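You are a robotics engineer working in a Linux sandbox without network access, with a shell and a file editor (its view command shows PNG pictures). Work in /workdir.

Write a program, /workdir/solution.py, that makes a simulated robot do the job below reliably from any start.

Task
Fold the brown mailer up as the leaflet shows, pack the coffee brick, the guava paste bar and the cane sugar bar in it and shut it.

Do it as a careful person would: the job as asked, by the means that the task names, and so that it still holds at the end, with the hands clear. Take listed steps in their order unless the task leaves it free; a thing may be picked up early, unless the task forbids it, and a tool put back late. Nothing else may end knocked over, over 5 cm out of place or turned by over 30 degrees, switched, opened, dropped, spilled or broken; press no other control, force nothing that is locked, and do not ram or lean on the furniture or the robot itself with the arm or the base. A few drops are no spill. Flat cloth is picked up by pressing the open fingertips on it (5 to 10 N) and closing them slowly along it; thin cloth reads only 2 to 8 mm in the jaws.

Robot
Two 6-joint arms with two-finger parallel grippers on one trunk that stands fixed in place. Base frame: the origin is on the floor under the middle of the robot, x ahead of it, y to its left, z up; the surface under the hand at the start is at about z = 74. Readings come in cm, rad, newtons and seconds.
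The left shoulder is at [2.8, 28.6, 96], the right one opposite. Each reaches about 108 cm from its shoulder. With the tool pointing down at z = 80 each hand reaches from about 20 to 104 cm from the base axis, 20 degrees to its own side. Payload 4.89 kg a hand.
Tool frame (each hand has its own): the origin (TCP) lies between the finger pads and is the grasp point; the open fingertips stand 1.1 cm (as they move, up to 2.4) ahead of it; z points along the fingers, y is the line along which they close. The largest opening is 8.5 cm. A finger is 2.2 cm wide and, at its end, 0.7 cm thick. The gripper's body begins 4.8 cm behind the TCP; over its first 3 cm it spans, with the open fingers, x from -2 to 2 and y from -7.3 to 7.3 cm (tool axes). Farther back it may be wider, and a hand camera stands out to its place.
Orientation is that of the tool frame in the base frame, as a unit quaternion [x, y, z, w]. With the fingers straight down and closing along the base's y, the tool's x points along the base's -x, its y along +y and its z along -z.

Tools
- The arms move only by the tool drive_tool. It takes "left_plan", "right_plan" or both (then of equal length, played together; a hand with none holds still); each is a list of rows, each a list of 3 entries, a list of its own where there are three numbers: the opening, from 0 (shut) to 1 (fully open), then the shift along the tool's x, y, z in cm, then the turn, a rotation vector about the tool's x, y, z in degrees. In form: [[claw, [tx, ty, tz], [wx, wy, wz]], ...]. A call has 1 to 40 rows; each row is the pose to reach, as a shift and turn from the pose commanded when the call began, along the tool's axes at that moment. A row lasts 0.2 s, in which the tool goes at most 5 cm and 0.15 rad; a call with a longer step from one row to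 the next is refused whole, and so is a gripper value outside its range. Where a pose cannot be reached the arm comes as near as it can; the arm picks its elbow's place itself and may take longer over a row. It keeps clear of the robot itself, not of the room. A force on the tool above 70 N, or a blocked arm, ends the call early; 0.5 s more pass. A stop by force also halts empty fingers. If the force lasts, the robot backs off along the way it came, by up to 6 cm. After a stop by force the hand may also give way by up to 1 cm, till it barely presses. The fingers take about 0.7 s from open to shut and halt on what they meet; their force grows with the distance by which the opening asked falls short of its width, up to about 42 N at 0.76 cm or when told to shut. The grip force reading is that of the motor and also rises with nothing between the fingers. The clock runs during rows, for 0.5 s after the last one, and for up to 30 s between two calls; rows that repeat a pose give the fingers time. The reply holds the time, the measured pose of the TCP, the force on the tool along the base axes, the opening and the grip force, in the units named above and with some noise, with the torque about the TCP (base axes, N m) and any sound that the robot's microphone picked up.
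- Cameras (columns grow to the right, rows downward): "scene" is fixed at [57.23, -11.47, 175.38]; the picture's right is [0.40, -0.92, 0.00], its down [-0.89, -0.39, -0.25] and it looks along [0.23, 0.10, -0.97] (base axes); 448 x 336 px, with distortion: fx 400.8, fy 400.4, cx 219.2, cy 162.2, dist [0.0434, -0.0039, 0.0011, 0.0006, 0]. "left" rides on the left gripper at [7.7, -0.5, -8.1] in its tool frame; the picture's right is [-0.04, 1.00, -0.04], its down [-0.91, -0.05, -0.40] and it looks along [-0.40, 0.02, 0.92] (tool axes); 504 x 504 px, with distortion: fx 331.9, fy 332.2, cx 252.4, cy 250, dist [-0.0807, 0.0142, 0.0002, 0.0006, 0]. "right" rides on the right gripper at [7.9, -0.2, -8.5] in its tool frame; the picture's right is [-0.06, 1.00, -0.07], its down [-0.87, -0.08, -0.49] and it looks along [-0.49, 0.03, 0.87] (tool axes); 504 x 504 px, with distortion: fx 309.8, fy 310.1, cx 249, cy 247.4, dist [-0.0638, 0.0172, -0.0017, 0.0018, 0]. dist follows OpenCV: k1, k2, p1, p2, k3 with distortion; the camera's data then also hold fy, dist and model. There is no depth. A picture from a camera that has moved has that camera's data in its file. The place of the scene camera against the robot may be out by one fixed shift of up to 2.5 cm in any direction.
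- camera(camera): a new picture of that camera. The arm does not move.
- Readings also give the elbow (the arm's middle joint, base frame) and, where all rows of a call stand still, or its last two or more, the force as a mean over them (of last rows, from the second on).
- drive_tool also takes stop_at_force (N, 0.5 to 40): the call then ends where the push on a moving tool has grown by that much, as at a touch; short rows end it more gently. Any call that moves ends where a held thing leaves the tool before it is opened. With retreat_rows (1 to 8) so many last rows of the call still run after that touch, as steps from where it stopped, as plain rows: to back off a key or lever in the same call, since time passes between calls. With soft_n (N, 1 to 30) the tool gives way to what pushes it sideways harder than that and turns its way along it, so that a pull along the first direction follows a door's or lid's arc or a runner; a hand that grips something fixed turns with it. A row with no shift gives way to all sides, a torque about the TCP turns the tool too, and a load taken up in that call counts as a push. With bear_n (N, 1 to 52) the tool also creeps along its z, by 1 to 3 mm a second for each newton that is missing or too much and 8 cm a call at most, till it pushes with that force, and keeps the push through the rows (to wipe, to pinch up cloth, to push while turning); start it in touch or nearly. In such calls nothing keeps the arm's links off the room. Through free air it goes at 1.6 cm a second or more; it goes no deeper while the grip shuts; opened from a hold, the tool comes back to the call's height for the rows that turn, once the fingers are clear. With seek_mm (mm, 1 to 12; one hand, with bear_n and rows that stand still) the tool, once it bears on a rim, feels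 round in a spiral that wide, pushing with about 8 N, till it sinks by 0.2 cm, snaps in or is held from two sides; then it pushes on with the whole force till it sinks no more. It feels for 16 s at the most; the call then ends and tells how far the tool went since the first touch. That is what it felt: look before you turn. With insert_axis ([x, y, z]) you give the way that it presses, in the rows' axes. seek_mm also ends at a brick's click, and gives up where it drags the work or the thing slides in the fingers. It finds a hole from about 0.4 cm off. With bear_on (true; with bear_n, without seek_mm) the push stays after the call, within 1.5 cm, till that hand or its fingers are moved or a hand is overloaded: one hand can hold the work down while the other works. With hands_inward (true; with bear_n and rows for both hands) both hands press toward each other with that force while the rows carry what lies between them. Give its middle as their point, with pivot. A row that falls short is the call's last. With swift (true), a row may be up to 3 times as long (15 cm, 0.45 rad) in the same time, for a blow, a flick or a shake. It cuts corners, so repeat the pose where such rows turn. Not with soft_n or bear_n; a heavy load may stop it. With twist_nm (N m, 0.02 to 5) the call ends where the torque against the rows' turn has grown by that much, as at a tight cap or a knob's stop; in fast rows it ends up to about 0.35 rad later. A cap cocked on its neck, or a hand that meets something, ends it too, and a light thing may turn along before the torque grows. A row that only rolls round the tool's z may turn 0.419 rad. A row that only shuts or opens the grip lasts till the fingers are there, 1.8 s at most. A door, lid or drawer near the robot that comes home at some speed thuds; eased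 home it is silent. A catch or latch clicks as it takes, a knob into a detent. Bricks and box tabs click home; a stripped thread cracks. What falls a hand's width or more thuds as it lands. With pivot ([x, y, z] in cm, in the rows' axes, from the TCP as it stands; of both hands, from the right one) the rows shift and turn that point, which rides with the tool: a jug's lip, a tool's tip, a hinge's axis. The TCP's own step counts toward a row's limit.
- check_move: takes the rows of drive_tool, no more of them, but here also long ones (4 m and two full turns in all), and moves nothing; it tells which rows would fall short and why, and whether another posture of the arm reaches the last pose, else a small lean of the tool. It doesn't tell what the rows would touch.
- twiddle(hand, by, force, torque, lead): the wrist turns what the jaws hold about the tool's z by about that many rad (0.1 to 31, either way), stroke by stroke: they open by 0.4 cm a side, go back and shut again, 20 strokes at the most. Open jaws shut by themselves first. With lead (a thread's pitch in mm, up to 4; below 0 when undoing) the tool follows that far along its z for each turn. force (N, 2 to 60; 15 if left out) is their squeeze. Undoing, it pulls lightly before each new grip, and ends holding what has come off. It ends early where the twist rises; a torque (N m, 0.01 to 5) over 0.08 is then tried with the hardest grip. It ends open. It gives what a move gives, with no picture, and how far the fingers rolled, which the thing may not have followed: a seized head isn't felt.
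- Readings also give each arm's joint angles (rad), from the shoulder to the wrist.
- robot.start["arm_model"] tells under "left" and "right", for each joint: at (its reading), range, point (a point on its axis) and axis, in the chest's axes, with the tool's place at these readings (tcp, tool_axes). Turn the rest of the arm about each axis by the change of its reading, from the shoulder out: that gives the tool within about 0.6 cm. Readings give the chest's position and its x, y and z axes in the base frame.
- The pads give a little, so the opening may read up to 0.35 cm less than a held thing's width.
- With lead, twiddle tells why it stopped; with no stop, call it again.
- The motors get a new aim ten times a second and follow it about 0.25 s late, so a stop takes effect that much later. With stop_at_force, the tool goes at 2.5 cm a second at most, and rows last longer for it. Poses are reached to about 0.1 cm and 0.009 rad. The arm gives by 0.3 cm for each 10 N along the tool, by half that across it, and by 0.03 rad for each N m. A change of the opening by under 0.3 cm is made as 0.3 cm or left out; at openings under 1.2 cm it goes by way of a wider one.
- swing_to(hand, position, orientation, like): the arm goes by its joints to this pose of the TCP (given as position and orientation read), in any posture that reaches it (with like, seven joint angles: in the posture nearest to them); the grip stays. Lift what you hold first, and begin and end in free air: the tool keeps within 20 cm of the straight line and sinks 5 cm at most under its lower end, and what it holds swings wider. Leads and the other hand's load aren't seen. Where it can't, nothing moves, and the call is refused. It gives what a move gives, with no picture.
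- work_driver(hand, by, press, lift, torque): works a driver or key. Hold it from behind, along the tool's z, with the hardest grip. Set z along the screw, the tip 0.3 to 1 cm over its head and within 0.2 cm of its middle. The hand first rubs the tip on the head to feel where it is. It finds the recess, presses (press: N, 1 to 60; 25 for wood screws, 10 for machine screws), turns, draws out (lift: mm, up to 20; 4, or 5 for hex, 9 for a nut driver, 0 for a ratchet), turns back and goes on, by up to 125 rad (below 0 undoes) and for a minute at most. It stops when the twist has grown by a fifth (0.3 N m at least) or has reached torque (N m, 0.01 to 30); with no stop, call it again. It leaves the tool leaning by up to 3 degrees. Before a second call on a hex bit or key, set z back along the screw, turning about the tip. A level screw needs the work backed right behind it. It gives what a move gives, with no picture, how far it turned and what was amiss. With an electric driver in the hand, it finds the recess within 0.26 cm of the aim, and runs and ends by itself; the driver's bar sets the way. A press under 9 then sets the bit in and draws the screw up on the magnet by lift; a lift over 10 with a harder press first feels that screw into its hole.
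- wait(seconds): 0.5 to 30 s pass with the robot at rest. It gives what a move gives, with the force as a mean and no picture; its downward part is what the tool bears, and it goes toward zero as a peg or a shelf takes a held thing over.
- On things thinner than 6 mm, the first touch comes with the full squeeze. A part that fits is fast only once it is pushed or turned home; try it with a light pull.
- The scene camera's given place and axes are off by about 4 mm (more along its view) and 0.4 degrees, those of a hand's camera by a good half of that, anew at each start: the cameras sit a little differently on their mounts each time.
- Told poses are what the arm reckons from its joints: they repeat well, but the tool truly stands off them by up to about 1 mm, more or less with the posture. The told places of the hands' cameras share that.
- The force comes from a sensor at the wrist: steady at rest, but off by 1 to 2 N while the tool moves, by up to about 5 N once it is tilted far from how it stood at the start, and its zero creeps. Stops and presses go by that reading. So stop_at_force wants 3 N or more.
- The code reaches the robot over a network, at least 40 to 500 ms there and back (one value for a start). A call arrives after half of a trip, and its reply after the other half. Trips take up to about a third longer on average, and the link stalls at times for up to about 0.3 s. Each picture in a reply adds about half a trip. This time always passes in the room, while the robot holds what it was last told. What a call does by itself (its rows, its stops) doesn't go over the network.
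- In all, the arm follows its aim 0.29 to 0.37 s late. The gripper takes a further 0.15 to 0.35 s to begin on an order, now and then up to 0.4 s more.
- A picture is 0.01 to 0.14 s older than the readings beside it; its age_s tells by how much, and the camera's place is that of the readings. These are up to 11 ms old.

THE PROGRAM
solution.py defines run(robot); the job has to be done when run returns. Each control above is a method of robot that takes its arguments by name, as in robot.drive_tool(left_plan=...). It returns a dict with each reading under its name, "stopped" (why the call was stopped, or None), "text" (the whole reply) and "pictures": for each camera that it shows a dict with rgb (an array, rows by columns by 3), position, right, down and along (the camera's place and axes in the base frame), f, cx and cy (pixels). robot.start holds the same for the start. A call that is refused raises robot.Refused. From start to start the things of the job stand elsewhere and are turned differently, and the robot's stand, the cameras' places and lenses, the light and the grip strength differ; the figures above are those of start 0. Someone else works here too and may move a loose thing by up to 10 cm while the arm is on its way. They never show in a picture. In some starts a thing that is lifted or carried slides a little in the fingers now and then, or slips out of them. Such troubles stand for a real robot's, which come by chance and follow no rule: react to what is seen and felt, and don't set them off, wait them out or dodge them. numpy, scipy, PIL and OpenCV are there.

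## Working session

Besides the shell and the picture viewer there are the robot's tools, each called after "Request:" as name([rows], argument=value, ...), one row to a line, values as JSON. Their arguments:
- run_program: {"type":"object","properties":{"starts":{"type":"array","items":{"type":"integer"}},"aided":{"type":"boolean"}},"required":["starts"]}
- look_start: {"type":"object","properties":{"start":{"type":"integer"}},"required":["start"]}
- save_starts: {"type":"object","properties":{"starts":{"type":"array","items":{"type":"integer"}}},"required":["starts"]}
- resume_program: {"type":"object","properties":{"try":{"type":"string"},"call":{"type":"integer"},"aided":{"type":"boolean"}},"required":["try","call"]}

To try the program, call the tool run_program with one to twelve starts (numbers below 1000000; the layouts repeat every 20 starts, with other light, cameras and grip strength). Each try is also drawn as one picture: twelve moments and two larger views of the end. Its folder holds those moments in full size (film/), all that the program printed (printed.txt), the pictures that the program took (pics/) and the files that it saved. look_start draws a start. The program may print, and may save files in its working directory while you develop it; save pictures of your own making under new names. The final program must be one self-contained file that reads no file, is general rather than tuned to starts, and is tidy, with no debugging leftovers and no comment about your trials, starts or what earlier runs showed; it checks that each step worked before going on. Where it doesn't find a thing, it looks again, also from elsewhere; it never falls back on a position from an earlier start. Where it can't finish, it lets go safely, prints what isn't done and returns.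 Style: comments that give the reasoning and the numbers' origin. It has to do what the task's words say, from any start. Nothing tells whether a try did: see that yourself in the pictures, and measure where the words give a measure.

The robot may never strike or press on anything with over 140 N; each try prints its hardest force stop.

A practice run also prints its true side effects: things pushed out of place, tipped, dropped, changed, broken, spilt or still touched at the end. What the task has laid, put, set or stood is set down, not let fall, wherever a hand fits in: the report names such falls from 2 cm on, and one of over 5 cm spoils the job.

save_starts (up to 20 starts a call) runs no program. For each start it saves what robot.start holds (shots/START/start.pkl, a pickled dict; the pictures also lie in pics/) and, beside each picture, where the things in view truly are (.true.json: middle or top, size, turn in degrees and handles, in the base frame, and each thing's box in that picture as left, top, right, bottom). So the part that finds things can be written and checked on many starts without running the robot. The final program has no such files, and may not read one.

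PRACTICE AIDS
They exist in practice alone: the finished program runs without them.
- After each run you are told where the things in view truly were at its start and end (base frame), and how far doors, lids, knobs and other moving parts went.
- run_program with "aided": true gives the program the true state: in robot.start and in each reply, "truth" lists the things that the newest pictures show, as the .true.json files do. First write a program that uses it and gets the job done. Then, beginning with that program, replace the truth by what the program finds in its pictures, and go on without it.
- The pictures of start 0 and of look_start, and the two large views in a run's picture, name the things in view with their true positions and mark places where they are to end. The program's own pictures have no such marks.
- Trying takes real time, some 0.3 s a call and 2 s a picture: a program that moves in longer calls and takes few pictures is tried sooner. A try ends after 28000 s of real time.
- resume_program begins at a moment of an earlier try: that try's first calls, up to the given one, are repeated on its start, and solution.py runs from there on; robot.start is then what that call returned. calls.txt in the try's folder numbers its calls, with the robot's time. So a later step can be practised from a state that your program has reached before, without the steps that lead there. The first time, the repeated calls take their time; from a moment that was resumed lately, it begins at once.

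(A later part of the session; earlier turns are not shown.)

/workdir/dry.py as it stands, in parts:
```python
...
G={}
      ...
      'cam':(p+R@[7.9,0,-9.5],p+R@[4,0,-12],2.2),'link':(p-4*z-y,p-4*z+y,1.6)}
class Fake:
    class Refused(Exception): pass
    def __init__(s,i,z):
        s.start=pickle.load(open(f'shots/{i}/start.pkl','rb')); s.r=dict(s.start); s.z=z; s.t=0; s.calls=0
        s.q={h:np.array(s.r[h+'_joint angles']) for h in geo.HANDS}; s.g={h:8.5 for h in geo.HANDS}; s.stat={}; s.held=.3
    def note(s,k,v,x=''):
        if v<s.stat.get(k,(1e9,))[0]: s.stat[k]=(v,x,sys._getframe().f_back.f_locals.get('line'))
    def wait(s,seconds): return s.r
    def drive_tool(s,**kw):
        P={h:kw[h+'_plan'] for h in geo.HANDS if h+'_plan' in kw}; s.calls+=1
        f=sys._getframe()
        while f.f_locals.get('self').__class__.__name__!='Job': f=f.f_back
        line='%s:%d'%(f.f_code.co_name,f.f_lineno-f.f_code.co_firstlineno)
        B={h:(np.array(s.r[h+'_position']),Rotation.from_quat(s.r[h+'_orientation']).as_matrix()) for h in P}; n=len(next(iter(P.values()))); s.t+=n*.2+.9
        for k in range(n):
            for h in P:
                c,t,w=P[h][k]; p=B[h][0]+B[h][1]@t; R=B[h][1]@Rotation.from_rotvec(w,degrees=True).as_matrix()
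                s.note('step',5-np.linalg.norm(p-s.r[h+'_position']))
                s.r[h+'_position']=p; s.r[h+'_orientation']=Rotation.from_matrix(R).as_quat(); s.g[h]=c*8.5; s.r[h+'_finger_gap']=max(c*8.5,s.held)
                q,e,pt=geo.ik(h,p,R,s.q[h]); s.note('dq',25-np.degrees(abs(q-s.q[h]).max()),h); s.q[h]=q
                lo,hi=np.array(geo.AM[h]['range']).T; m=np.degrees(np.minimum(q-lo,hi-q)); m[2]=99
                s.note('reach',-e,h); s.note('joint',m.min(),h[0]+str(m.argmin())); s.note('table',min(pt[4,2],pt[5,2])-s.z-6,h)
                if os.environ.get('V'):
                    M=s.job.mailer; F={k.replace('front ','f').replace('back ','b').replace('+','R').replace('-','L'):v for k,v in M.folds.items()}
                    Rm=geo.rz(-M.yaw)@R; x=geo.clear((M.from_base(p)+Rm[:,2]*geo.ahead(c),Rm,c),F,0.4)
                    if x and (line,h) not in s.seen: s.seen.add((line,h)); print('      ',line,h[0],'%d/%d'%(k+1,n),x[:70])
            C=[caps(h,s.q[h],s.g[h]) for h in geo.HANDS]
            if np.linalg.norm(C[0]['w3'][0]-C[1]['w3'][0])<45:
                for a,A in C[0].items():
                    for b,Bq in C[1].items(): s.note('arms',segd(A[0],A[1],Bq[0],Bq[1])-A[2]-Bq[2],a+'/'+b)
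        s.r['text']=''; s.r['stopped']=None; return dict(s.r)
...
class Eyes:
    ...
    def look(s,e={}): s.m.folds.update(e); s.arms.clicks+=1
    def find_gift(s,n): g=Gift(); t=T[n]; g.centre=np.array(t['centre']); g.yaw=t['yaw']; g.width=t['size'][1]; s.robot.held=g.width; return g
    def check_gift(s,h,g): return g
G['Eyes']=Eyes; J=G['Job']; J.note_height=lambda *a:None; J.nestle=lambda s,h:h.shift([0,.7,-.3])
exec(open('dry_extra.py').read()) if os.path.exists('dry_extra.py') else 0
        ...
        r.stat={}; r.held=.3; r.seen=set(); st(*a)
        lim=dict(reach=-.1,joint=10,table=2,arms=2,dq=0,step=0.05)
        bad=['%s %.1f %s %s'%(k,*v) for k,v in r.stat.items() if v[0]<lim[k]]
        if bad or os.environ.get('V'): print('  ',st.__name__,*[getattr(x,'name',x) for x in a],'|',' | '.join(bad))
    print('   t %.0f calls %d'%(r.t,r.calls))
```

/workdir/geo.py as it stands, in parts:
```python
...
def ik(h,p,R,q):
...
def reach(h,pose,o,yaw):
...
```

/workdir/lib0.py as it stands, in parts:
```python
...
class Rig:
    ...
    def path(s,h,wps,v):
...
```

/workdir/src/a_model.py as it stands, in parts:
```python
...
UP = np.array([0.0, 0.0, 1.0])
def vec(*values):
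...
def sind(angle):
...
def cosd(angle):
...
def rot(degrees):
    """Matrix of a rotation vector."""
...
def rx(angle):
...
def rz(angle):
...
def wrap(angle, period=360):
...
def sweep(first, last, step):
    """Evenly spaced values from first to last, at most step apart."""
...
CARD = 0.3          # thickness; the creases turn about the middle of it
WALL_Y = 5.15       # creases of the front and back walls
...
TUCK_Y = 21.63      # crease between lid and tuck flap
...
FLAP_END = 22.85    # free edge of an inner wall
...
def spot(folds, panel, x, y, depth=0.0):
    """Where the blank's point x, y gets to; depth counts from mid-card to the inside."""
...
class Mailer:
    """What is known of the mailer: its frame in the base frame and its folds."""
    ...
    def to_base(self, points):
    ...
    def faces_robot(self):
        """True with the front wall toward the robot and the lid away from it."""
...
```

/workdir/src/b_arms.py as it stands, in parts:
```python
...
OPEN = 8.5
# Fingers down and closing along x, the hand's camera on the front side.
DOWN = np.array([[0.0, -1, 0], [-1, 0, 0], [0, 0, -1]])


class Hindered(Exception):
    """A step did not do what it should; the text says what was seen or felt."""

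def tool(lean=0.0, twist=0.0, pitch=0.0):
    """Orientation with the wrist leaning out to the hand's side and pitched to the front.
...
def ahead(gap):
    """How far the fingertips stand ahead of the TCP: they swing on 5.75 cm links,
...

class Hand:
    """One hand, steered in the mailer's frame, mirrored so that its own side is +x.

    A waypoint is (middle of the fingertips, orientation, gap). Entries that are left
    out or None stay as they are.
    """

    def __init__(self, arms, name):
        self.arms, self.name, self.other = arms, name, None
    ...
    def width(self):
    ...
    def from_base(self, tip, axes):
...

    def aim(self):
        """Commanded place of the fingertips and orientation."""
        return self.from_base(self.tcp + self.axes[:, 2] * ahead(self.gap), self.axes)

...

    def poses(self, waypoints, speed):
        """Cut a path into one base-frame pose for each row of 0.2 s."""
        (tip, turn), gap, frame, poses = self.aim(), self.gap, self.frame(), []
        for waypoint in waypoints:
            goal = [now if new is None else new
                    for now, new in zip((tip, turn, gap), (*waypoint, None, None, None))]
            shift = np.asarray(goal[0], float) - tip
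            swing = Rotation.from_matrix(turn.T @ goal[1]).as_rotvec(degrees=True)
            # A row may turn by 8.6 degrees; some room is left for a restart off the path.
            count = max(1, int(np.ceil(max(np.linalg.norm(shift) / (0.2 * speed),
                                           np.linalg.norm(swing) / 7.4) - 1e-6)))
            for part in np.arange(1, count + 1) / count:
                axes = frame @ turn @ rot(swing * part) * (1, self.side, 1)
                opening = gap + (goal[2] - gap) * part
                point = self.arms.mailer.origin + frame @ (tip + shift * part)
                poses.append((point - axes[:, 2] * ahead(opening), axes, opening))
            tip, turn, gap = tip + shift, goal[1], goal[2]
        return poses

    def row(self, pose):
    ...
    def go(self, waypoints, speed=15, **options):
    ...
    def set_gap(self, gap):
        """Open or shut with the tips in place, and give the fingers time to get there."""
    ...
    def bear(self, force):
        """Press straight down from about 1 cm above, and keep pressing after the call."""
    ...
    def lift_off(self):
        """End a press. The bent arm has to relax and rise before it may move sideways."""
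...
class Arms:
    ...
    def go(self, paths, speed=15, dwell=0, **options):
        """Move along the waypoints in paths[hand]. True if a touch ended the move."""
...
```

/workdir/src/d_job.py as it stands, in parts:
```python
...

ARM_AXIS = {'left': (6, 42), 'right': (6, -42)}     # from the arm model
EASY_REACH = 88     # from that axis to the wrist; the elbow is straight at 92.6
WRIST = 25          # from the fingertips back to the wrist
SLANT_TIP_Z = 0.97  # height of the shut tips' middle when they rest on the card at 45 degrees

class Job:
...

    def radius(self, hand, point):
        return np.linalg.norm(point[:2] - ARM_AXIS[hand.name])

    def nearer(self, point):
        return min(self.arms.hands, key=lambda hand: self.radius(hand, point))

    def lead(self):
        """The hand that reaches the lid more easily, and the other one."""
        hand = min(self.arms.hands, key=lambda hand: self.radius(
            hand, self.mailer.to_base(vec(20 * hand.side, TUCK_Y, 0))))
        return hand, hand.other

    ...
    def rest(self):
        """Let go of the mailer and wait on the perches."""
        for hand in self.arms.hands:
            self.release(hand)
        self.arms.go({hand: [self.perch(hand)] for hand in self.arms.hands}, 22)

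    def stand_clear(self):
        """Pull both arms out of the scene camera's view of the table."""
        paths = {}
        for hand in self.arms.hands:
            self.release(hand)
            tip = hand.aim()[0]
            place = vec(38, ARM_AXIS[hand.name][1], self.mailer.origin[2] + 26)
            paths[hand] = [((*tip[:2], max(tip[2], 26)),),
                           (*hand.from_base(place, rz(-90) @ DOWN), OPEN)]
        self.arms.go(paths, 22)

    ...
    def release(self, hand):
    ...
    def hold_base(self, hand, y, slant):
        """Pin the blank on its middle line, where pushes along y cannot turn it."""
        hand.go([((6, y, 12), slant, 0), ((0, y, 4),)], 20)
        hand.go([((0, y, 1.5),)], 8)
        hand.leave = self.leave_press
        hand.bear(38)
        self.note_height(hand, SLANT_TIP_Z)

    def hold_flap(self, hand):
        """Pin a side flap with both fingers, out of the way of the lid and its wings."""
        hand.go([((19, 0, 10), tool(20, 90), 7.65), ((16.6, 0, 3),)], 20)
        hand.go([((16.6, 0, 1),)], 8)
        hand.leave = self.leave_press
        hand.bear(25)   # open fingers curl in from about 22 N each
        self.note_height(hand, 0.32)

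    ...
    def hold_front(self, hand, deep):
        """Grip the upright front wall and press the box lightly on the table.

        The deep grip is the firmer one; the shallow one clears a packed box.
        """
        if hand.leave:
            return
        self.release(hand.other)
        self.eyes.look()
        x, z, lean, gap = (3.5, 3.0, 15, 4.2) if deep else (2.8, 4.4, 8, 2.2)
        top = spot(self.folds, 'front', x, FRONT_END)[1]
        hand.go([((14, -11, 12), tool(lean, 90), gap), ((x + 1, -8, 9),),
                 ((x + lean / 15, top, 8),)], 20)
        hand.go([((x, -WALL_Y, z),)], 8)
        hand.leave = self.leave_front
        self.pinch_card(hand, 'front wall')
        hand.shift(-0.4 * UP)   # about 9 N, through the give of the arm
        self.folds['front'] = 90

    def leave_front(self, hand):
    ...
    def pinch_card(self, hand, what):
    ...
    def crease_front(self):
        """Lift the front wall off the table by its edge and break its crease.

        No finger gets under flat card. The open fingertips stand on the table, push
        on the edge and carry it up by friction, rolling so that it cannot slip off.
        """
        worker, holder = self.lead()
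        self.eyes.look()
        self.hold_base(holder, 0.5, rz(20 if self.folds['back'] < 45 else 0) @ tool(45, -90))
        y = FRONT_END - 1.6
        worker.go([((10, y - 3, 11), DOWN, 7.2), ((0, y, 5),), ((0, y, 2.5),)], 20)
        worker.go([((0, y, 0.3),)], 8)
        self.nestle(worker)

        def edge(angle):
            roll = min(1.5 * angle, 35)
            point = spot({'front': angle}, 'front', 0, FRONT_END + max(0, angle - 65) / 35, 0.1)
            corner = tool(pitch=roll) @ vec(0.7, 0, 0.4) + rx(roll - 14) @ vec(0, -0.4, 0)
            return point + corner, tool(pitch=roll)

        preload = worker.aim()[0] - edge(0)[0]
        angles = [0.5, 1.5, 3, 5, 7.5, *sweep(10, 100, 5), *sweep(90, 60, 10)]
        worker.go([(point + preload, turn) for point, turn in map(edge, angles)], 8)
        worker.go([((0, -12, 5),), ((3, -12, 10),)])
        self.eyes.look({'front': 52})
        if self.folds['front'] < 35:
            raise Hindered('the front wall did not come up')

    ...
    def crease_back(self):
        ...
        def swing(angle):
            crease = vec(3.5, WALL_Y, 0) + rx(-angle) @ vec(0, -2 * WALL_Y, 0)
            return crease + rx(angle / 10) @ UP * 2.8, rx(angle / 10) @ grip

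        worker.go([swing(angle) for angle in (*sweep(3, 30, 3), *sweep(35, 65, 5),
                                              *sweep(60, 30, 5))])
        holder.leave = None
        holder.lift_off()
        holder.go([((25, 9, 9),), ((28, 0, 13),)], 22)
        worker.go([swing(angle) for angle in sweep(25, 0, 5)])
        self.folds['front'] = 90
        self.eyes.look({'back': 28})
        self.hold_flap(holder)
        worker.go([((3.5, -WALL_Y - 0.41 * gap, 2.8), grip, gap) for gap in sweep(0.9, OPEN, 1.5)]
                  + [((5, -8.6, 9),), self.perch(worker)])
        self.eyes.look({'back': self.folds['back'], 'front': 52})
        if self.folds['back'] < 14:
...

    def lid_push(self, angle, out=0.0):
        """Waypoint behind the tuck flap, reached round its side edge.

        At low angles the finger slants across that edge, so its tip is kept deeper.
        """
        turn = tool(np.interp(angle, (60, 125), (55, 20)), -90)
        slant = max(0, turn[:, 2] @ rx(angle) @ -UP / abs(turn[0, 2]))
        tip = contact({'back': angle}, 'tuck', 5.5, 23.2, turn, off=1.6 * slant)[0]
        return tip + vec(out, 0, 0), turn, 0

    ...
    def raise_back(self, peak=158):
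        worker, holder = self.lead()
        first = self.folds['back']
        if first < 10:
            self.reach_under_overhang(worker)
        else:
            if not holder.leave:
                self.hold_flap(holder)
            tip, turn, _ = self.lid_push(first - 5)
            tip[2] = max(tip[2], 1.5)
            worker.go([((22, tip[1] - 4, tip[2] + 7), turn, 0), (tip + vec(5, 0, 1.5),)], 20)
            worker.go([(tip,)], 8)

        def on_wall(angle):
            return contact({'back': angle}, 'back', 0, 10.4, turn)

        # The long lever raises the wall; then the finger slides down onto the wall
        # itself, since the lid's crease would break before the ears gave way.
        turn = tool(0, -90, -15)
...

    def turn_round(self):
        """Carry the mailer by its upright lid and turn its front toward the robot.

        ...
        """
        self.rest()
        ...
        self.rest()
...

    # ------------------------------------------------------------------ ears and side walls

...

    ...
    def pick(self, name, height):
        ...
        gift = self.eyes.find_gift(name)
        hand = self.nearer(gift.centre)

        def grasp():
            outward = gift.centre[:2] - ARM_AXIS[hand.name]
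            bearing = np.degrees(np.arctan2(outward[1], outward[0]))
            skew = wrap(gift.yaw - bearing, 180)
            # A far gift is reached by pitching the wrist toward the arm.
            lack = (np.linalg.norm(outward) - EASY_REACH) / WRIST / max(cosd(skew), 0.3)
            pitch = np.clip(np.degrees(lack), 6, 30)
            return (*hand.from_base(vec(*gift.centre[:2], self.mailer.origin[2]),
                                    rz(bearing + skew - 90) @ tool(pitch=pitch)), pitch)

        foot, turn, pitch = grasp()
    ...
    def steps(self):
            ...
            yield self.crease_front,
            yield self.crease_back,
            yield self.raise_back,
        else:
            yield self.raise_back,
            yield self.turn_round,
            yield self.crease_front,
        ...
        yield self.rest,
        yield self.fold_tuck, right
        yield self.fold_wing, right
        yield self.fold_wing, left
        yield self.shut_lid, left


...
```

```bash
cd /workdir && sed -i "s/s.r\[h+'_finger_gap'\]=max(c\*8.5,s.held)/s.r[h+'_finger_gap']=max(c*8.5,.9 if 'roll' in line else s.held)/; 2i import os; os.environ['OMP_NUM_THREADS']=os.environ['OPENBLAS_NUM_THREADS']='1'" dry.py && time python dry.py 2>&1 | cut -c1-200 | head -120
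```

```text
== 0 [72.2, 4.4] 93.0
   pack coffee brick -1 | dq -7.6 right pick:17 | joint 1.1 r3 pick:17
   t 552 calls 184
== 1 [70.7, -12.6] 66.0
   raise_back | joint 9.8 r3 reach_under_overhang:5 | table 0.6 right reach_under_overhang:6
   fold_ear left back | dq -8.4 left fold_ear:13 | reach -13.6 left fold_ear:13 | joint 0.0 l3 fold_ear:13
   fold_wing left | dq -12.3 left fold_wing:10 | reach -7.1 left fold_wing:10 | joint 0.0 l3 fold_wing:10
   shut_lid left | dq -122.2 left shut_lid:26 | reach -95.1 left shut_lid:26 | joint 0.0 l3 shut_lid:24 | table -16.0 left shut_lid:24
   t 564 calls 184
== 2 [59.9, -13.2] -90.0
   raise_front | joint 8.6 r3 raise_front:16
   fold_tuck right | joint 7.8 r4 fold_tuck:13
   t 527 calls 172
== 3 [76.0, 3.3] -107.0
   crease_back | dq -75.2 left crease_back:23 | reach -93.8 left hold_flap:3 | joint 0.0 l3 crease_back:7 | table -15.1 left crease_back:23
   raise_front | reach -93.4 left leave_press:1 | joint 0.0 l1 leave_press:1 | table -15.1 left leave_press:1
   fold_ear right back | dq -131.8 left hold_front:11 | reach -94.4 left hold_front:11 | joint 0.0 l1 hold_front:11 | table -15.1 left hold_front:11
   fold_ear left back | reach -91.9 left fold_ear:13 | joint 0.0 l4 leave_front:2
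   fold_ear left front | reach -90.9 left fold_ear:13 | joint 0.0 l4 fold_ear:13
   fold_side left | reach -94.0 left lift_flap:22 | joint 0.0 l4 lift_flap:22
   fold_side right | reach -88.2 left hold_front:11 | joint 0.0 l4 hold_front:11
   pack coffee brick -1 | dq -221.7 left stand_clear:9 | reach -89.7 left stand_clear:9 | joint 0.0 l4 leave_front:2 | table -1.7 left pack:18
   pack guava paste bar 1 | dq -0.7 left stand_clear:9 | reach -32.7 left stand_clear:9 | joint 0.0 l3 stand_clear:9
   pack cane sugar bar 0 | reach -2.1 left stand_clear:9 | joint 0.0 l4 stand_clear:9
   rest | dq -1.7 left rest:4 | reach -25.9 left rest:4 | joint 0.0 l4 rest:4
   fold_tuck right | reach -31.8 left hold_front:11 | joint 0.0 l3 hold_front:11
   fold_wing left | reach -43.6 left fold_wing:10 | joint 0.0 l3 leave_front:2 | table -15.1 left fold_wing:10
   shut_lid left | reach -54.3 left shut_lid:24 | joint 0.0 l3 shut_lid:24 | table -11.7 left shut_lid:25
   t 531 calls 172
== 4 [54.1, -19.0] -92.0
   crease_front | joint 9.9 r3 crease_front:23
   crease_back | joint 9.0 r3 crease_back:11
   raise_front | reach -6.1 right raise_front:16 | joint 0.0 r3 raise_front:16
   fold_tuck right | reach -3.5 right fold_tuck:13 | joint 0.0 r4 fold_tuck:13
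   t 527 calls 172
== 5 [63.3, 1.0] -110.0
   t 529 calls 172
== 6 [61.7, -0.2] -78.0
   t 523 calls 172
== 7 [69.3, -12.7] 112.0
   t 556 calls 184
== 8 [57.6, -8.5] -108.0
   fold_ear right front | joint 8.5 r3 fold_ear:13
   fold_tuck right | joint 3.5 r4 fold_tuck:13
   t 529 calls 172
== 9 [81.4, 0.7] 93.0
   turn_round | dq -89.2 left turn_round:29 | reach -97.6 left turn_round:29 | joint 0.0 l3 turn_round:25 | table -16.3 left turn_round:25
   crease_front | reach -81.4 left crease_front:10 | joint 0.0 l4 crease_front:10
   raise_front | reach -83.7 left raise_front:12 | joint 0.0 l4 rest:4 | table -0.8 left raise_front:14
   fold_ear right back | reach -84.5 left hold_front:11 | joint 0.0 l4 hold_front:11
   fold_ear left back | reach -85.2 left leave_front:3 | joint 0.0 l4 leave_front:2 | table -2.8 left fold_ear:14
   fold_ear left front | reach -80.4 left fold_ear:15 | joint 0.0 l4 fold_ear:13
   fold_side left | reach -81.5 left seat_tab:8 | joint 0.0 l4 lift_flap:22
   fold_side right | reach -84.5 left hold_front:11 | joint 0.0 l4 hold_front:11
   pack coffee brick -1 | dq -207.9 left stand_clear:9 | reach -93.0 left stand_clear:9 | joint 0.0 l4 leave_front:2 | table -16.3 left pack:17
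   pack guava paste bar 1 | reach -33.9 left stand_clear:9 | joint 0.0 l3 stand_clear:9
   pack cane sugar bar 0 | reach -3.4 left stand_clear:9 | joint 0.0 l4 stand_clear:9
   rest | reach -24.3 left rest:4 | joint 0.0 l4 rest:4
   fold_tuck right | reach -27.1 left hold_front:11 | joint 0.0 l3 hold_front:11
   fold_wing left | reach -32.0 left fold_wing:11 | joint 0.0 l3 leave_front:2 | table -10.5 left fold_wing:11
   shut_lid left | reach -56.1 left shut_lid:24 | joint 0.0 l3 shut_lid:24 | table -13.7 left shut_lid:25
   t 551 calls 184
== 10 [67.2, -2.5] -106.0
   t 529 calls 172
== 11 [61.2, 0.7] -112.0
   t 529 calls 172
== 12 [63.9, -5.4] -62.0
   crease_back | dq -2.5 right crease_back:23 | reach -32.3 right crease_back:23 | joint 0.0 r3 crease_back:23
   t 529 calls 172
== 13 [69.3, -15.3] -135.0
   find_blank | dq -122.8 left rest:4 | reach -95.6 left find_blank:9 | joint 0.0 l3 find_blank:9 | table -16.9 left find_blank:9
   crease_front | reach -108.1 left hold_base:2 | joint 0.0 l4 hold_base:2
   crease_back | dq -116.1 left crease_back:23 | reach -109.3 left crease_back:23 | joint 0.0 l4 crease_back:6 | table -16.9 left crease_back:23
   raise_front | dq -79.5 left leave_press:3 | reach -94.1 left leave_press:3 | joint 0.0 l1 leave_press:1 | table -16.9 left leave_press:1
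   fold_ear right back | reach -91.7 left hold_front:11 | joint 0.0 l4 hold_front:11
   fold_ear right front | joint 6.1 r3 fold_ear:13
   fold_ear left back | reach -102.4 left fold_ear:13 | joint 0.0 l4 leave_front:2
   fold_ear left front | reach -101.9 left fold_ear:13 | joint 0.0 l4 fold_ear:13
   fold_side left | reach -102.8 left lift_flap:22 | joint 0.0 l4 lift_flap:22
   fold_side right | reach -91.7 left hold_front:11 | joint 0.0 l4 hold_front:11
   pack coffee brick -1 | dq -149.7 left stand_clear:9 | reach -92.4 left leave_front:3 | joint 0.0 l4 leave_front:2 | table -11.5 left pack:13
   pack guava paste bar 1 | dq -7.4 left stand_clear:9 | reach -52.2 left stand_clear:9 | joint 0.0 l3 stand_clear:9 | table -5.7 left stand_clear:9
   pack cane sugar bar 0 | reach -16.8 left stand_clear:9 | joint 0.0 l4 stand_clear:9
   rest | reach -14.3 left rest:4 | joint 0.0 l4 rest:4
   fold_tuck right | reach -76.5 left hold_front:11 | joint 0.0 l4 hold_front:11 | table -11.0 left hold_front:16
   fold_wing left | dq -8.7 left fold_wing:12 | reach -77.9 left leave_front:3 | joint 0.0 l3 leave_front:2 | table -16.9 left fold_wing:10
   shut_lid left | reach -87.0 left shut_lid:24 | joint 0.0 l4 shut_lid:24 | table -16.9 left shut_lid:24
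   t 540 calls 172
== 14 [68.0, 2.1] -95.0
   t 525 calls 172
== 15 [67.2, 14.1] -109.0
   crease_back | reach -3.9 left crease_back:23 | joint 0.0 l3 crease_back:23
   pack coffee brick -1 | dq -3.4 right pick:17 | joint 6.6 r3 pick:17
   t 532 calls 172
== 16 [70.1, 9.6] -73.0
   crease_back | reach -19.0 right crease_back:23 | joint 0.0 r3 crease_back:23
   t 526 calls 172
== 17 [58.0, -13.9] -82.0
   raise_front | joint 6.3 r3 raise_front:16
   fold_tuck right | joint 9.7 r4 fold_tuck:13
   t 524 calls 172
== 18 [63.3, 7.0] -72.0
   t 529 calls 172
== 19 [75.8, 18.9] -96.0
   crease_back | joint 8.2 r3 crease_back:22
   raise_back | reach -32.6 left raise_back:10 | joint 0.0 l3 raise_back:10 | table 0.4 left raise_back:10
   pack coffee brick -1 | dq -6.3 right pick:17 | reach -6.6 right pick:17 | joint 0.0 r3 pick:17
   pack cane sugar bar 0 | dq -7.1 right pick:17 | reach -2.9 right pick:17 | joint 0.0 r3 pick:17
   t 530 calls 172
real	1m14.814s
user	1m14.444s
sys	0m0.094s
```

```bash
cd /workdir && python - <<'E'
s=open('dry.py').read()
s=s.replace("q,e,pt=geo.ik(h,p,R,s.q[h]); s.note('dq',25-np.degrees(abs(q-s.q[h]).max()),h); s.q[h]=q",
"""d=span(h,p,R); s.note('far',81.7-d,h[0])
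                if d>81.3: continue
                q,e,pt=geo.ik(h,p,R,s.q[h]); s.note('dq',25-np.degrees(abs(q-s.q[h]).max()),h); s.q[h]=q if e<8 else s.q[h]""")
s=s.replace("class Fake:","""def span(h,p,R):
    sg=1 if h=='left' else -1; w=p-24.2*R[:,2]-[6,42*sg,96]; a=np.arctan2(w[1],w[0])+sg*np.arcsin(13.4/np.hypot(*w[:2]))
    n=np.array([-np.sin(a),np.cos(a),0]); d=np.cross(R[:,2],n); d/=np.linalg.norm(d); v=w-10*d
    return np.linalg.norm(v-n*(v@n))
class Fake:""")
s=s.replace("lim=dict(reach=-.1,joint=10,table=2,arms=2,dq=0,step=0.05)","lim=dict(far=2,reach=-.1,joint=7,table=2,arms=2,dq=-10,step=0.05)")
open('dry.py','w').write(s)
s=open('src/d_job.py').read()
s=s.replace("holder.go([((25, 9, 9),), ((28, 0, 13),)], 22)","holder.go([((10, 8, 9), tool(25, -45)), ((20, 5, 13), tool(20, 45))], 22)")
open('src/d_job.py','w').write(s)
E
cat > dryall.sh <<'E'
#!/bin/bash
cd /workdir; python dry.py 0 1 2 3 4 5 6 7 8 9 > /tmp/a.txt 2>&1 & python dry.py 10 11 12 13 14 15 16 17 18 19 > /tmp/b.txt 2>&1; wait; cat /tmp/a.txt /tmp/b.txt | grep -v "^   t " | cut -c1-170
E
chmod +x dryall.sh; ./dryall.sh
```

```text
== 0 [72.2, 4.4] 93.0
   pack coffee brick -1 | far 0.0 r pick:17
== 1 [70.7, -12.6] 66.0
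   raise_back | table 0.6 right reach_under_overhang:6
   fold_ear left back | far -1.4 l fold_ear:13
   fold_wing left | far -0.6 l fold_wing:10
   shut_lid left | far -6.5 l shut_lid:24
== 2 [59.9, -13.2] -90.0
== 3 [76.0, 3.3] -107.0
   crease_back | far -1.1 l crease_back:22
   fold_ear left back | far -0.3 l fold_ear:13
   fold_wing left | far 0.1 l fold_wing:10
   shut_lid left | far -2.8 l shut_lid:24
== 4 [54.1, -19.0] -92.0
   raise_front | reach -6.1 right raise_front:16 | joint 0.0 r3 raise_front:16
   fold_tuck right | reach -3.5 right fold_tuck:13 | joint 0.0 r4 fold_tuck:13
== 5 [63.3, 1.0] -110.0
== 6 [61.7, -0.2] -78.0
== 7 [69.3, -12.7] 112.0
== 8 [57.6, -8.5] -108.0
   fold_tuck right | joint 3.5 r4 fold_tuck:13
== 9 [81.4, 0.7] 93.0
   turn_round | far -4.8 l turn_round:25 | dq -29.7 left turn_round:32
   shut_lid left | far -3.8 l shut_lid:24
== 10 [67.2, -2.5] -106.0
== 11 [61.2, 0.7] -112.0
== 12 [63.9, -5.4] -62.0
== 13 [69.3, -15.3] -135.0
   find_blank | far -5.6 l find_blank:9 | dq -44.7 left rest:4
   crease_front | far -6.9 l hold_base:2
   crease_back | far -11.3 l crease_back:22 | dq -124.0 left hold_flap:2
   raise_front | far -1.4 l leave_press:3
   fold_ear right front | joint 6.1 r3 fold_ear:13
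   fold_ear left back | far -15.1 l fold_ear:13
   fold_ear left front | far -2.5 l fold_ear:15
   fold_side left | far -9.3 l lift_flap:22
   fold_side right | joint 3.0 r3 lift_flap:22
   pack guava paste bar 1 | far 0.8 l stand_clear:9
   fold_wing left | far -15.3 l fold_wing:10
   shut_lid left | far -11.5 l shut_lid:24 | dq -18.4 left shut_lid:26
== 14 [68.0, 2.1] -95.0
== 15 [67.2, 14.1] -109.0
   pack coffee brick -1 | far 0.2 r pick:17
== 16 [70.1, 9.6] -73.0
   crease_back | far 0.3 r crease_back:22
== 17 [58.0, -13.9] -82.0
   raise_front | joint 6.3 r3 raise_front:16
== 18 [63.3, 7.0] -72.0
   pack cane sugar bar 0 | far 1.3 r pick:17
== 19 [75.8, 18.9] -96.0
   crease_back | far 0.3 r crease_back:7
   raise_back | far -4.3 l raise_back:10 | dq -15.8 left raise_back:21
   pack coffee brick -1 | far -0.5 r pick:17
   pack cane sugar bar 0 | far -0.1 r pick:17
```

```bash
cd /workdir && df -h . | tail -1 && python - <<'E'
s=open('src/b_arms.py').read()
s=s.replace('''DOWN = np.array([[0.0, -1, 0], [-1, 0, 0], [0, 0, -1]])
''','''DOWN = np.array([[0.0, -1, 0], [-1, 0, 0], [0, 0, -1]])
# From the arm model: upper arm and forearm add up to 81.7 cm, and the elbow stays bent.
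SHOULDER = {'left': vec(6, 42, 96), 'right': vec(6, -42, 96)}
LONGEST = 80.3
''')
s=s.replace('''    def poses(self, waypoints, speed):''','''    def stretch(self, tip, axes):
        """How far a base-frame pose lies beyond the arm's reach; negative within it.

        The last two axes cross 26 cm behind the tips, 13.4 cm beside the arm's plane
        and 10 cm from the end of the forearm.
        """
        wrist = tip - 26 * axes[:, 2] - SHOULDER[self.name]
        offset = np.sign(SHOULDER[self.name][1]) * np.arcsin(min(1, 13.4 / np.hypot(*wrist[:2])))
        normal = rz(np.degrees(np.arctan2(wrist[1], wrist[0]) + offset))[:, 1]
        link = np.cross(axes[:, 2], normal)
        end = wrist - 10 * link / np.linalg.norm(link)
        return np.linalg.norm(end - normal * (end @ normal)) - LONGEST

    def eased(self, tip, axes):
        """Lean the wrist toward the shoulder as far as it takes to reach the pose."""
        for _ in range(12):
            excess = self.stretch(tip, axes)
            if excess < 0.02:
                break
            axis = np.cross(axes[:, 2], tip - SHOULDER[self.name])
            axes = rot(axis / np.linalg.norm(axis) * min(2 * excess, 6)) @ axes
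        return axes

    def poses(self, waypoints, speed):''')
s=s.replace('''                axes = frame @ turn @ rot(swing * part) * (1, self.side, 1)
                opening = gap + (goal[2] - gap) * part
                point = self.arms.mailer.origin + frame @ (tip + shift * part)
''','''                point, axes = self.to_base(tip + shift * part, turn @ rot(swing * part))
                axes, opening = self.eased(point, axes), gap + (goal[2] - gap) * part
''')
s=s.replace("(tip, turn), gap, frame, poses = self.aim(), self.gap, self.frame(), []","(tip, turn), gap = self.aim(), self.gap\n        poses = [(self.tcp, self.axes, gap)]")
s=s.replace('''                poses.append((point - axes[:, 2] * ahead(opening), axes, opening))
            tip, turn, gap = tip + shift, goal[1], goal[2]
        return poses
''','''                poses += legal_steps(poses[-1], (point - axes[:, 2] * ahead(opening), axes, opening))
            tip, turn, gap = tip + shift, goal[1], goal[2]
        return poses[1:]
''')
s=s.replace('''            # A row may turn by 8.6 degrees; some room is left for a restart off the path.
''','')
s=s.replace('''class Hand:''','''def legal_steps(first, last):
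    """The poses up to last, split so that no row exceeds 5 cm or 8.6 degrees."""
    shift = last[0] - first[0]
    swing = Rotation.from_matrix(first[1].T @ last[1]).as_rotvec(degrees=True)
    count = int(max(np.linalg.norm(shift) / 4.9, np.linalg.norm(swing) / 8.4)) + 1
    return [(first[0] + shift * part, first[1] @ rot(swing * part), last[2])
            for part in np.arange(1, count + 1) / count]


class Hand:''')
s=s.replace('''    def aim(self):''','''    def to_base(self, tip, turn):
        frame = self.frame()
        return self.arms.mailer.origin + frame @ tip, frame @ turn * (1, self.side, 1)

    def aim(self):''')
open('src/b_arms.py','w').write(s)

s=open('src/d_job.py').read()
s=s.replace('''ARM_AXIS = {'left': (6, 42), 'right': (6, -42)}     # from the arm model
EASY_REACH = 88     # from that axis to the wrist; the elbow is straight at 92.6
WRIST = 25          # from the fingertips back to the wrist
''','')
s=s.replace('''    def radius(self, hand, point):
        return np.linalg.norm(point[:2] - ARM_AXIS[hand.name])

    def nearer(self, point):
        return min(self.arms.hands, key=lambda hand: self.radius(hand, point))
''','''    def nearer(self, point):
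        return min(self.arms.hands, key=lambda hand: np.linalg.norm(point - SHOULDER[hand.name]))
''')
s=s.replace('''        hand = min(self.arms.hands, key=lambda hand: self.radius(
            hand, self.mailer.to_base(vec(20 * hand.side, TUCK_Y, 0))))
''','''        hand = min(self.arms.hands, key=lambda hand: hand.stretch(
            *hand.to_base(vec(8, TUCK_Y, 5), tool(55))))
''')
s=s.replace("ARM_AXIS[hand.name][1]","SHOULDER[hand.name][1]")
s=s.replace('''        worker, holder = self.lead()
        self.eyes.look()
        self.hold_base(''','''        holder, worker = self.lead()
        self.eyes.look()
        self.hold_base(''')
s=s.replace('''        worker, holder = self.lead()
        holder.lift_off()
        holder.go([((0, 8, 3),), ((0, 8, 1.5),)], 10)
        holder.bear(38)
''','''        holder, worker = self.lead()
        self.hold_base(holder, 8, rz(20) @ tool(45, -90))
''')
s=s.replace('''        hand.go([((6, y, 12), slant, 0), ((0, y, 4),)], 20)
        hand.go([((0, y, 1.5),)], 8)
''','''        self.release(hand.other)
        if hand.leave:
            hand.lift_off()
        else:
            hand.go([((6, y, 12), slant, 0), ((0, y, 4),)], 20)
        hand.go([((0, y, 3),), ((0, y, 1.5),)], 8)
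''')
a=s.index("        self.folds['front'] = 90\n        self.eyes.look({'back': 28})"); b=s.index("    def lid_push(")
s=s[:a]+'''        worker.leave = self.leave_sprung_front
        self.folds['front'] = 90
        self.eyes.look({'back': 28})
        if self.folds['back'] < 14:
            raise Hindered('the lid did not come off the table')

    def leave_sprung_front(self, hand):
        """Open while following the front wall back to the half-raised angle it keeps."""
        hand.go([((3.5, -WALL_Y - 0.41 * gap, 2.8), None, gap) for gap in sweep(0.9, OPEN, 1.5)]
                + [((5, -8.6, 9),), ((16, -5, 12),)])
        self.folds['front'] = 52

'''+s[b:]
s=s.replace('''            if not holder.leave:
                self.hold_flap(holder)
            tip, turn, _ = self.lid_push(first - 5)
''','''            tip, turn, _ = self.lid_push(first - 6)
''')
s=s.replace('''            worker.go([(tip,)], 8)

''','''            worker.go([(tip,), self.lid_push(first - 1)], 8)
            self.hold_flap(holder)
        self.eyes.look()

''')
s=s.replace('''        hand.go([((19, 0, 10), tool(20, 90), 7.65), ((16.6, 0, 3),)], 20)
''','''        self.release(hand)
        hand.go([((19, 0, 10), tool(20, 90), 7.65), ((16.6, 0, 3),)], 20)
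''')
s=s.replace('''        worker, holder = self.lead()
        if not holder.leave or holder.gap < 1:
            self.rest()
            self.hold_flap(holder)
            self.eyes.look()
''','''        holder, worker = self.lead()
        self.rest()
        self.hold_flap(holder)
        self.eyes.look()
''')
a=s.index("    def turn_round(self):"); b=s.index("    # ------------------------------------------------------------------ ears")
s=s[:a]+'''    def strain(self, mailer):
        """How far the wings' sweep, the farthest move to come, would be out of reach."""
        return max(hand.stretch(mailer.to_base(vec(15 * side, 7, 12)), rz(mailer.yaw) @ tool(62 * side))
                   for hand, side in ((self.arms.right, 1), (self.arms.left, -1)))

    def good_place(self):
        """The nearest place, front toward the robot, that is in reach and clear of the gifts.

        The base lies 12 cm or more from the table's edge, so it may come 3 cm nearer.
        """
        corners = np.vstack([self.eyes.find_gift(name).outline() for name in GIFTS])
        first = wrap(self.mailer.yaw + 90, 180) - 90

        def cost(place):
            x, y, _ = np.abs(place.from_base(corners).T)
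            room = np.minimum(np.maximum(x - FLAP_END - 1, y - 5.3), np.maximum(x - 14, y - 14))
            return (10 * max(0, 1.5 - room.min()) + 2 * max(0, self.strain(place) + 1)
                    + np.linalg.norm(place.origin - self.mailer.origin) / 4
                    + abs(place.yaw - first) / 60 + abs(place.yaw + 90) / 40)

        return min((Mailer(self.mailer.origin + (x, y, 0), yaw) for x in (-3, 0, 3)
                    for y in range(-10, 11, 2) for yaw in range(-115, -60, 5)), key=cost)

    def turn_round(self):
        """Carry the mailer by its upright lid to a place where both hands can work on it.

        It turns about the middle of its base, just high enough to pass over the gifts,
        and keeps a little to the near side because the leaflet stands behind.
        """
        self.stand_clear()
        self.eyes.look({'back': self.folds['back']})
        place, hand = self.good_place(), self.nearer(self.mailer.origin)
        angle = wrap(place.yaw - self.mailer.yaw)
        swing = angle * hand.side
        way, near = (place.origin - self.mailer.origin) @ hand.frame(), -hand.frame()[0]
        turn = tool(0, 90 if self.mailer.faces_robot() else 90 * np.sign(swing))
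        top = spot(self.folds, 'tuck', 0, 24.5)
        grip = spot({'back': 90}, 'tuck', 0, 24.5)
        hand.go([(top + vec(10, 0, 8), turn, OPEN), (top + 6 * UP,)], 22)
        hand.go([(top,), (grip,)], 10)
        self.pinch_card(hand, 'lid')

        def carried(part, height=4.5):
            # The base sags by a few degrees, which a slight backward tilt makes up for.
            shift = way * part + near * abs(angle) / 60 * sind(180 * part) + height * UP
            return rz(swing * part) @ grip + shift, rz(swing * part) @ rx(-height) @ turn

        hand.go([carried(0)], 6)
        stages = sweep(0, 1, 50 / max(abs(angle), 50))
        for first, last in zip(stages, stages[1:]):
            hand.go([carried(part) for part in np.linspace(first, last, 9)])
            if hand.width() < CARD / 2:
                raise Hindered('the mailer slipped from the fingers')
        hand.go([carried(1, 0)], 6)
        hand.set_gap(5)
        hand.shift(7 * UP)
        self.mailer.origin, self.mailer.yaw = place.origin, place.yaw
        hand.go([((22, 2, 26), DOWN)], 22)
        self.rest()
        self.eyes.look({'back': 88})

'''+s[b:]
s=s.replace('''            outward = gift.centre[:2] - ARM_AXIS[hand.name]
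            bearing = np.degrees(np.arctan2(outward[1], outward[0]))
            skew = wrap(gift.yaw - bearing, 180)
            # A far gift is reached by pitching the wrist toward the arm.
            lack = (np.linalg.norm(outward) - EASY_REACH) / WRIST / max(cosd(skew), 0.3)
            pitch = np.clip(np.degrees(lack), 6, 30)
            return (*hand.from_base(vec(*gift.centre[:2], self.mailer.origin[2]),
                                    rz(bearing + skew - 90) @ tool(pitch=pitch)), pitch)
''','''            outward = gift.foot - SHOULDER[hand.name]
            bearing = np.degrees(np.arctan2(outward[1], outward[0]))
            heading = rz(bearing + wrap(gift.yaw - bearing, 180) - 90)
            # A far gift is reached by pitching the wrist toward the arm.
            for pitch in range(6, 31, 3):
                if hand.stretch(gift.foot + 4 * UP, heading @ tool(pitch=pitch)) < 0:
                    break
            return (*hand.from_base(gift.foot, heading @ tool(pitch=pitch)), pitch)
''').replace("self.nearer(gift.centre)","self.nearer(gift.foot)")
s=s.replace('''            yield self.crease_back,
            yield self.raise_back,
''','''            yield self.crease_back,
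            yield self.raise_back,
            if self.strain(self.mailer) > 2:
                yield self.turn_round,
''')
s=s.replace('''        yield self.fold_tuck, right
        yield self.fold_wing, right
        yield self.fold_wing, left
        yield self.shut_lid, left
''','''        near, far = self.lead()
        yield self.fold_tuck, far
        yield self.fold_wing, far
        yield self.fold_wing, near
        yield self.shut_lid, near
''')
open('src/d_job.py','w').write(s)
open('src/a_model.py','a').write('''# Usual length, width and thickness of the gifts; each may differ by some percent.
GIFTS = {'coffee brick': (8.2, 5.1, 2.0), 'guava paste bar': (7.2, 4.1, 1.7),
         'cane sugar bar': (6.6, 4.0, 1.7)}


class Gift:
    """A gift lying flat: the middle of its underside, the heading of its length, its size."""

    def __init__(self, name, foot, yaw, size):
        self.name, self.foot, self.yaw, self.size = name, vec(*foot), yaw, vec(*size)
        self.width = size[1]

    def outline(self):
        """The corners and the middles of the sides of its top, in the base frame."""
        ring = [(1, -1), (1, 0), (1, 1), (0, 1), (-1, 1), (-1, 0), (-1, -1), (0, -1)]
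        return np.array([(x / 2, y / 2, 1) for x, y in ring]) * self.size @ rz(self.yaw).T + self.foot


''')
s=open('dry.py').read()
s=s.replace("g=Gift(); t=T[n]; g.centre=np.array(t['centre']); g.yaw=t['yaw']; g.width=t['size'][1]; s.robot.held=g.width; return g","t=T[n]; return G['Gift'](n,(*t['centre'][:2],s.m.origin[2]),t['yaw'],t['size'])")
s=s.replace("def check_gift(s,h,g): return g","def check_gift(s,h,g): s.robot.held=g.width; return g")
s=s.replace("if bad or os.environ.get('V')","if st.__name__=='turn_round': bad.append(str((job.mailer.origin.round(),job.mailer.yaw)))\n        if E[0]>4: bad.append('ease %.0f %s'%tuple(E))\n        E[0]=0\n        if bad or os.environ.get('V')").replace("far=2,","far=.5,")
s=s.replace("G['Eyes']=Eyes;","""E=[0,'']; _e=G['Hand'].eased
def eased(s,t,R):
    Q=_e(s,t,R); a=np.degrees(np.arccos(min(1,Q[:,2]@R[:,2])))
    if a>E[0]:
        f=sys._getframe()
        while f.f_locals.get('self').__class__.__name__!='Job': f=f.f_back
        E[:]=a,'%s %s:%d'%(s.name,f.f_code.co_name,f.f_lineno-f.f_code.co_firstlineno)
    return Q
G['Hand'].eased=eased
G['Eyes']=Eyes;""")
open('dry.py','w').write(s)
E
./dryall.sh
```

```text
/dev/vda        252G  1.7G   80G   3% /
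== 0 [72.2, 4.4] 93.0
   turn_round | (array([72.,  4., 74.]), -95)
   pack coffee brick -1 | ease 9 right pick:17
== 1 [70.7, -12.6] 66.0
   raise_back | table 0.6 right reach_under_overhang:6
   turn_round | (array([ 71., -13.,  74.]), -90)
== 2 [59.9, -13.2] -90.0
== 3 [76.0, 3.3] -107.0
== 4 [54.1, -19.0] -92.0
== 5 [63.3, 1.0] -110.0
== 6 [61.7, -0.2] -78.0
== 7 [69.3, -12.7] 112.0
   raise_back | table -1.8 left reach_under_overhang:6
   turn_round | (array([ 69., -13.,  74.]), -90)
== 8 [57.6, -8.5] -108.0
== 9 [81.4, 0.7] 93.0
   turn_round | (array([81.,  1., 74.]), -90) | ease 12 left turn_round:27
   shut_lid left | ease 12 left shut_lid:24
== 10 [67.2, -2.5] -106.0
== 11 [61.2, 0.7] -112.0
== 12 [63.9, -5.4] -62.0
== 13 [69.3, -15.3] -135.0
   find_blank | ease 15 left find_blank:9
   turn_round | (array([ 69., -15.,  75.]), -90) | ease 6 left leave_press:3
== 14 [68.0, 2.1] -95.0
== 15 [67.2, 14.1] -109.0
   pack coffee brick -1 | ease 9 right pick:17
== 16 [70.1, 9.6] -73.0
== 17 [58.0, -13.9] -82.0
   raise_front | joint 6.3 r3 raise_front:15
== 18 [63.3, 7.0] -72.0
== 19 [75.8, 18.9] -96.0
   raise_back | table 1.0 right raise_back:9 | ease 22 right raise_back:9
   pack coffee brick -1 | ease 8 right pick:17
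   pack cane sugar bar 0 | ease 8 right pick:17
   shut_lid right | ease 14 right shut_lid:24
```

```bash
cd /workdir && sed -i 's/worker.go(\[((22, tip\[1\] - 4, tip\[2\] + 7), turn, 0), (tip + vec(5, 0, 1.5),)\], 20)/worker.go([((22, tip[1] - 6, tip[2] + 9), turn, 0), (tip + vec(11, 0, 5),),\n                       (tip + vec(5, 0, 1.5),)], 20)/' src/d_job.py && (V=1 python dry.py 14 > /tmp/a.txt 2>&1 & V=1 python dry.py 0 > /tmp/b.txt 2>&1; wait); cut -c1-105 /tmp/a.txt | sed 's/^ *//'; sed -n '1,/raise_front |/p' /tmp/b.txt | cut -c1-105| sed 's/^ *//'
```

```text
== 14 [68.0, 2.1] -95.0
find_blank | 
crease_front:11 l 2/2 pad+/table:0.31 pad-/table:0.31
crease_front:12 l 1/1 pad-/front:-0.20 pad+/front:-0.20 pad+/table:0.01 pad-/table:0.01
crease_front:22 l 1/30 pad-/front:-0.21 pad+/front:-0.21 pad+/table:0.03 pad-/table:0.03
crease_front | 
crease_back:10 l 4/9 pad-/front:0.13
crease_back | 
raise_back:10 r 4/6 spr-/tuck:-0.14 fol-/tuck:0.01 fol-/lid:0.20 cou-/wingR:0.27 cou-/lid:
leave_sprung_front:2 l 1/14 pad+/front:-0.05 spr+/front:0.10 fol+/front:0.17
hold_flap:4 l 2/2 pad-/innerL:0.32 pad+/innerL:0.32
hold_flap:6 l 1/7 pad-/innerL:0.32 pad+/innerL:0.32
raise_back:22 r 1/20 pad-/tuck:-1.78 fol+/tuck:-1.60 pad+/tuck:-1.43 fol-/tuck:-1.33 fol-/l
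raise_back | 
hold_flap:4 r 2/2 pad+/innerR:0.32 pad-/innerR:0.32
hold_flap:6 r 1/7 pad+/innerR:0.32 pad-/innerR:0.32
raise_front:13 l 5/15 pad+/front:0.05 pad-/front:0.05 fol+/front:0.16 fol-/front:0.16
raise_front:15 l 8/24 fol+/front:-0.06 fol-/front:-0.06 pad-/front:0.17 pad+/front:0.17
raise_front | 
pinch_card:1 l 3/8 pad-/front:0.36
hold_front:16 l 1/1 pad-/front:-0.48 spr-/front:-0.34 fol-/front:-0.29 pad+/front:-0.04 sp
fold_ear:14 r 4/27 spr+/bearR:0.05
fold_ear:15 r 1/16 pad-/base:0.29
fold_ear right back | 
fold_ear:14 r 4/27 spr+/fearR:0.19
fold_ear:15 r 3/16 spr+/bearR:0.40
fold_ear right front | 
leave_front:2 l 1/6 pad-/front:0.23 pad+/front:0.23 spr-/front:0.38 spr+/front:0.38
pinch_card:1 r 4/8 pad+/front:0.28 pad-/front:0.28
hold_front:16 r 1/1 pad+/front:-0.15 pad-/front:-0.15 spr+/front:-0.00 spr-/front:0.00 fol
fold_ear:14 l 4/27 spr-/bearL:0.05
fold_ear:15 l 1/16 pad+/base:0.29
fold_ear left back | 
fold_ear:14 l 4/27 spr-/fearL:0.19
fold_ear:15 l 3/16 spr-/bearL:0.40
fold_ear left front | 
lift_flap:22 r 1/14 pad+/front:-0.15 pad-/front:-0.15 spr+/front:0.09 spr-/front:0.09 fol+
lift_flap:25 r 1/9 pad+/front:-0.15 pad-/front:-0.15
roll_flap:11 l 7/40 pad+/fearL:0.40
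roll_flap:12 l 1/4 pad+/fearL:-0.39 fol+/fearL:0.14 pad-/fearL:0.18 spr+/fearL:0.20
roll_flap:14 l 1/7 pad+/fearL:0.00
seat_tab:5 l 4/6 pad+/fearL:0.30
fold_side left | 
leave_front:2 r 1/6 pad+/front:0.23 pad-/front:0.23 spr+/front:0.38 spr-/front:0.38
pinch_card:1 l 4/8 pad-/front:0.28 pad+/front:0.28
hold_front:16 l 1/1 pad-/front:-0.15 pad+/front:-0.15 spr-/front:-0.00 spr+/front:0.00 fol
lift_flap:22 l 1/14 pad-/front:-0.15 pad+/front:-0.15 spr-/front:0.09 spr+/front:0.09 fol-
lift_flap:25 l 1/9 pad+/front:-0.15 pad-/front:-0.15 spr-/front:0.20 spr+/front:0.20 fol+
roll_flap:11 r 7/40 pad-/fearR:0.40
roll_flap:12 r 1/4 pad-/fearR:-0.39 fol-/fearR:0.14 pad+/fearR:0.18 spr-/fearR:0.20 pad-/
roll_flap:14 r 1/7 pad-/fearR:0.00 pad-/bearR:0.38
seat_tab:5 r 4/6 pad-/fearR:0.30
fold_side right | 
leave_front:2 l 1/6 pad-/front:0.23 pad+/front:0.23 spr-/front:0.38 spr+/front:0.38
pick:20 l 2/4 cam/wingL:0.32
pick:21 l 1/1 cam/wingL:0.02
pick:22 l 1/6 cam/wingL:-0.00
pick:23 l 1/2 cam/wingL:-0.05
pack:13 l 1/10 cam/wingL:-0.09
pack:18 l 1/5 pad-/base:0.31
pack coffee brick -1 | 
pack:18 r 1/5 pad+/base:0.31
pack guava paste bar 1 | 
pack cane sugar bar 0 | 
rest | 
pinch_card:1 r 2/6 pad-/front:0.23 pad+/front:0.23
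hold_front:16 r 1/1 pad-/front:-0.15 pad+/front:-0.15 fol-/front:0.36 fol+/front:0.36
pinch_card:1 l 5/9 pad-/tuck:0.14
fold_tuck:13 l 1/17 pad-/tuck:-0.57 fol-/tuck:-0.48 pad+/tuck:0.16 spr-/tuck:0.35
fold_tuck:15 l 1/7 pad-/tuck:0.25
fold_tuck left | 
fold_wing:11 l 6/35 fol-/wingL:-0.03 fol+/wingL:0.01 pad-/wingL:0.23 pad+/wingL:0.25
fold_wing left | 
leave_front:2 r 1/6 pad-/front:0.23 pad+/front:0.23
pinch_card:1 l 2/6 pad-/front:0.23 pad+/front:0.23
hold_front:16 l 1/1 pad-/front:-0.15 pad+/front:-0.15 fol-/front:0.36 fol+/front:0.36
fold_wing:11 r 6/35 fol+/wingR:-0.03 fol-/wingR:0.01 pad+/wingR:0.23 pad-/wingR:0.25
fold_wing right | 
leave_front:2 l 1/6 pad-/front:0.23 pad+/front:0.23
shut_lid:25 r 4/25 pad+/tuck:-0.26
shut_lid:26 r 1/34 spr+/tuck:-2.11 pad-/lid:-0.19 fol+/tuck:0.02
shut_lid:39 r 1/17 fol-/wingR:0.37
shut_lid right | 
t 537 calls 178
== 0 [72.2, 4.4] 93.0
find_blank | 
hold_flap:4 r 2/2 pad-/innerL:0.32 pad+/innerL:0.32
hold_flap:6 r 1/7 pad-/innerL:0.32 pad+/innerL:0.32
reach_under_overhang:6 l 1/4 pad+/table:-1.43 pad-/table:-1.43 fol+/table:-0.66 fol-/table:-0.66 s
raise_back:22 l 1/26 pad+/table:-2.29 pad-/table:-2.29 fol+/tuck:-1.74 pad+/tuck:-1.66 pad-
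raise_back | 
pinch_card:1 l 6/12 pad-/tuck:0.09
turn_round:24 l 1/4 fol-/tuck:0.13 pad-/tuck:0.19
turn_round | (array([72.,  4., 74.]), -95)
hold_base:6 r 14/16 cou+/wingR:-1.24 drv+/wingR:-0.69 cou+/lid:0.14
hold_base:7 r 1/2 cou+/lid:-1.46 drv+/lid:-1.46 drv+/wingR:0.10 cou+/back:0.34
hold_base:9 r 1/7 cou+/lid:-1.52 drv+/lid:-1.52 cou+/back:-1.24 drv+/back:0.03 drv+/wing
crease_front:11 l 2/2 pad+/table:0.31 pad-/table:0.31
crease_front:12 l 1/1 pad+/front:-0.20 pad-/front:-0.20 pad+/table:0.01 pad-/table:0.01
crease_front:22 l 1/30 pad+/front:-0.21 pad-/front:-0.21 pad+/table:0.03 pad-/table:0.03
crease_front | 
leave_press:1 r 1/4 cou+/lid:-1.51 drv+/lid:-1.51 cou+/back:-0.94 drv+/back:0.05 drv+/wing
leave_press:3 r 1/16 cou+/wingR:-1.35 drv+/wingR:-1.35 cou+/lid:-1.29 drv+/lid:-0.44
hold_flap:4 r 2/2 pad-/innerR:0.32 pad+/innerR:0.32
hold_flap:6 r 1/7 pad-/innerR:0.32 pad+/innerR:0.32
raise_front:13 l 5/15 pad+/front:0.05 pad-/front:0.05 fol+/front:0.16 fol-/front:0.16
raise_front:15 l 8/24 fol+/front:-0.06 fol-/front:-0.06 pad-/front:0.17 pad+/front:0.17
raise_front | 
```

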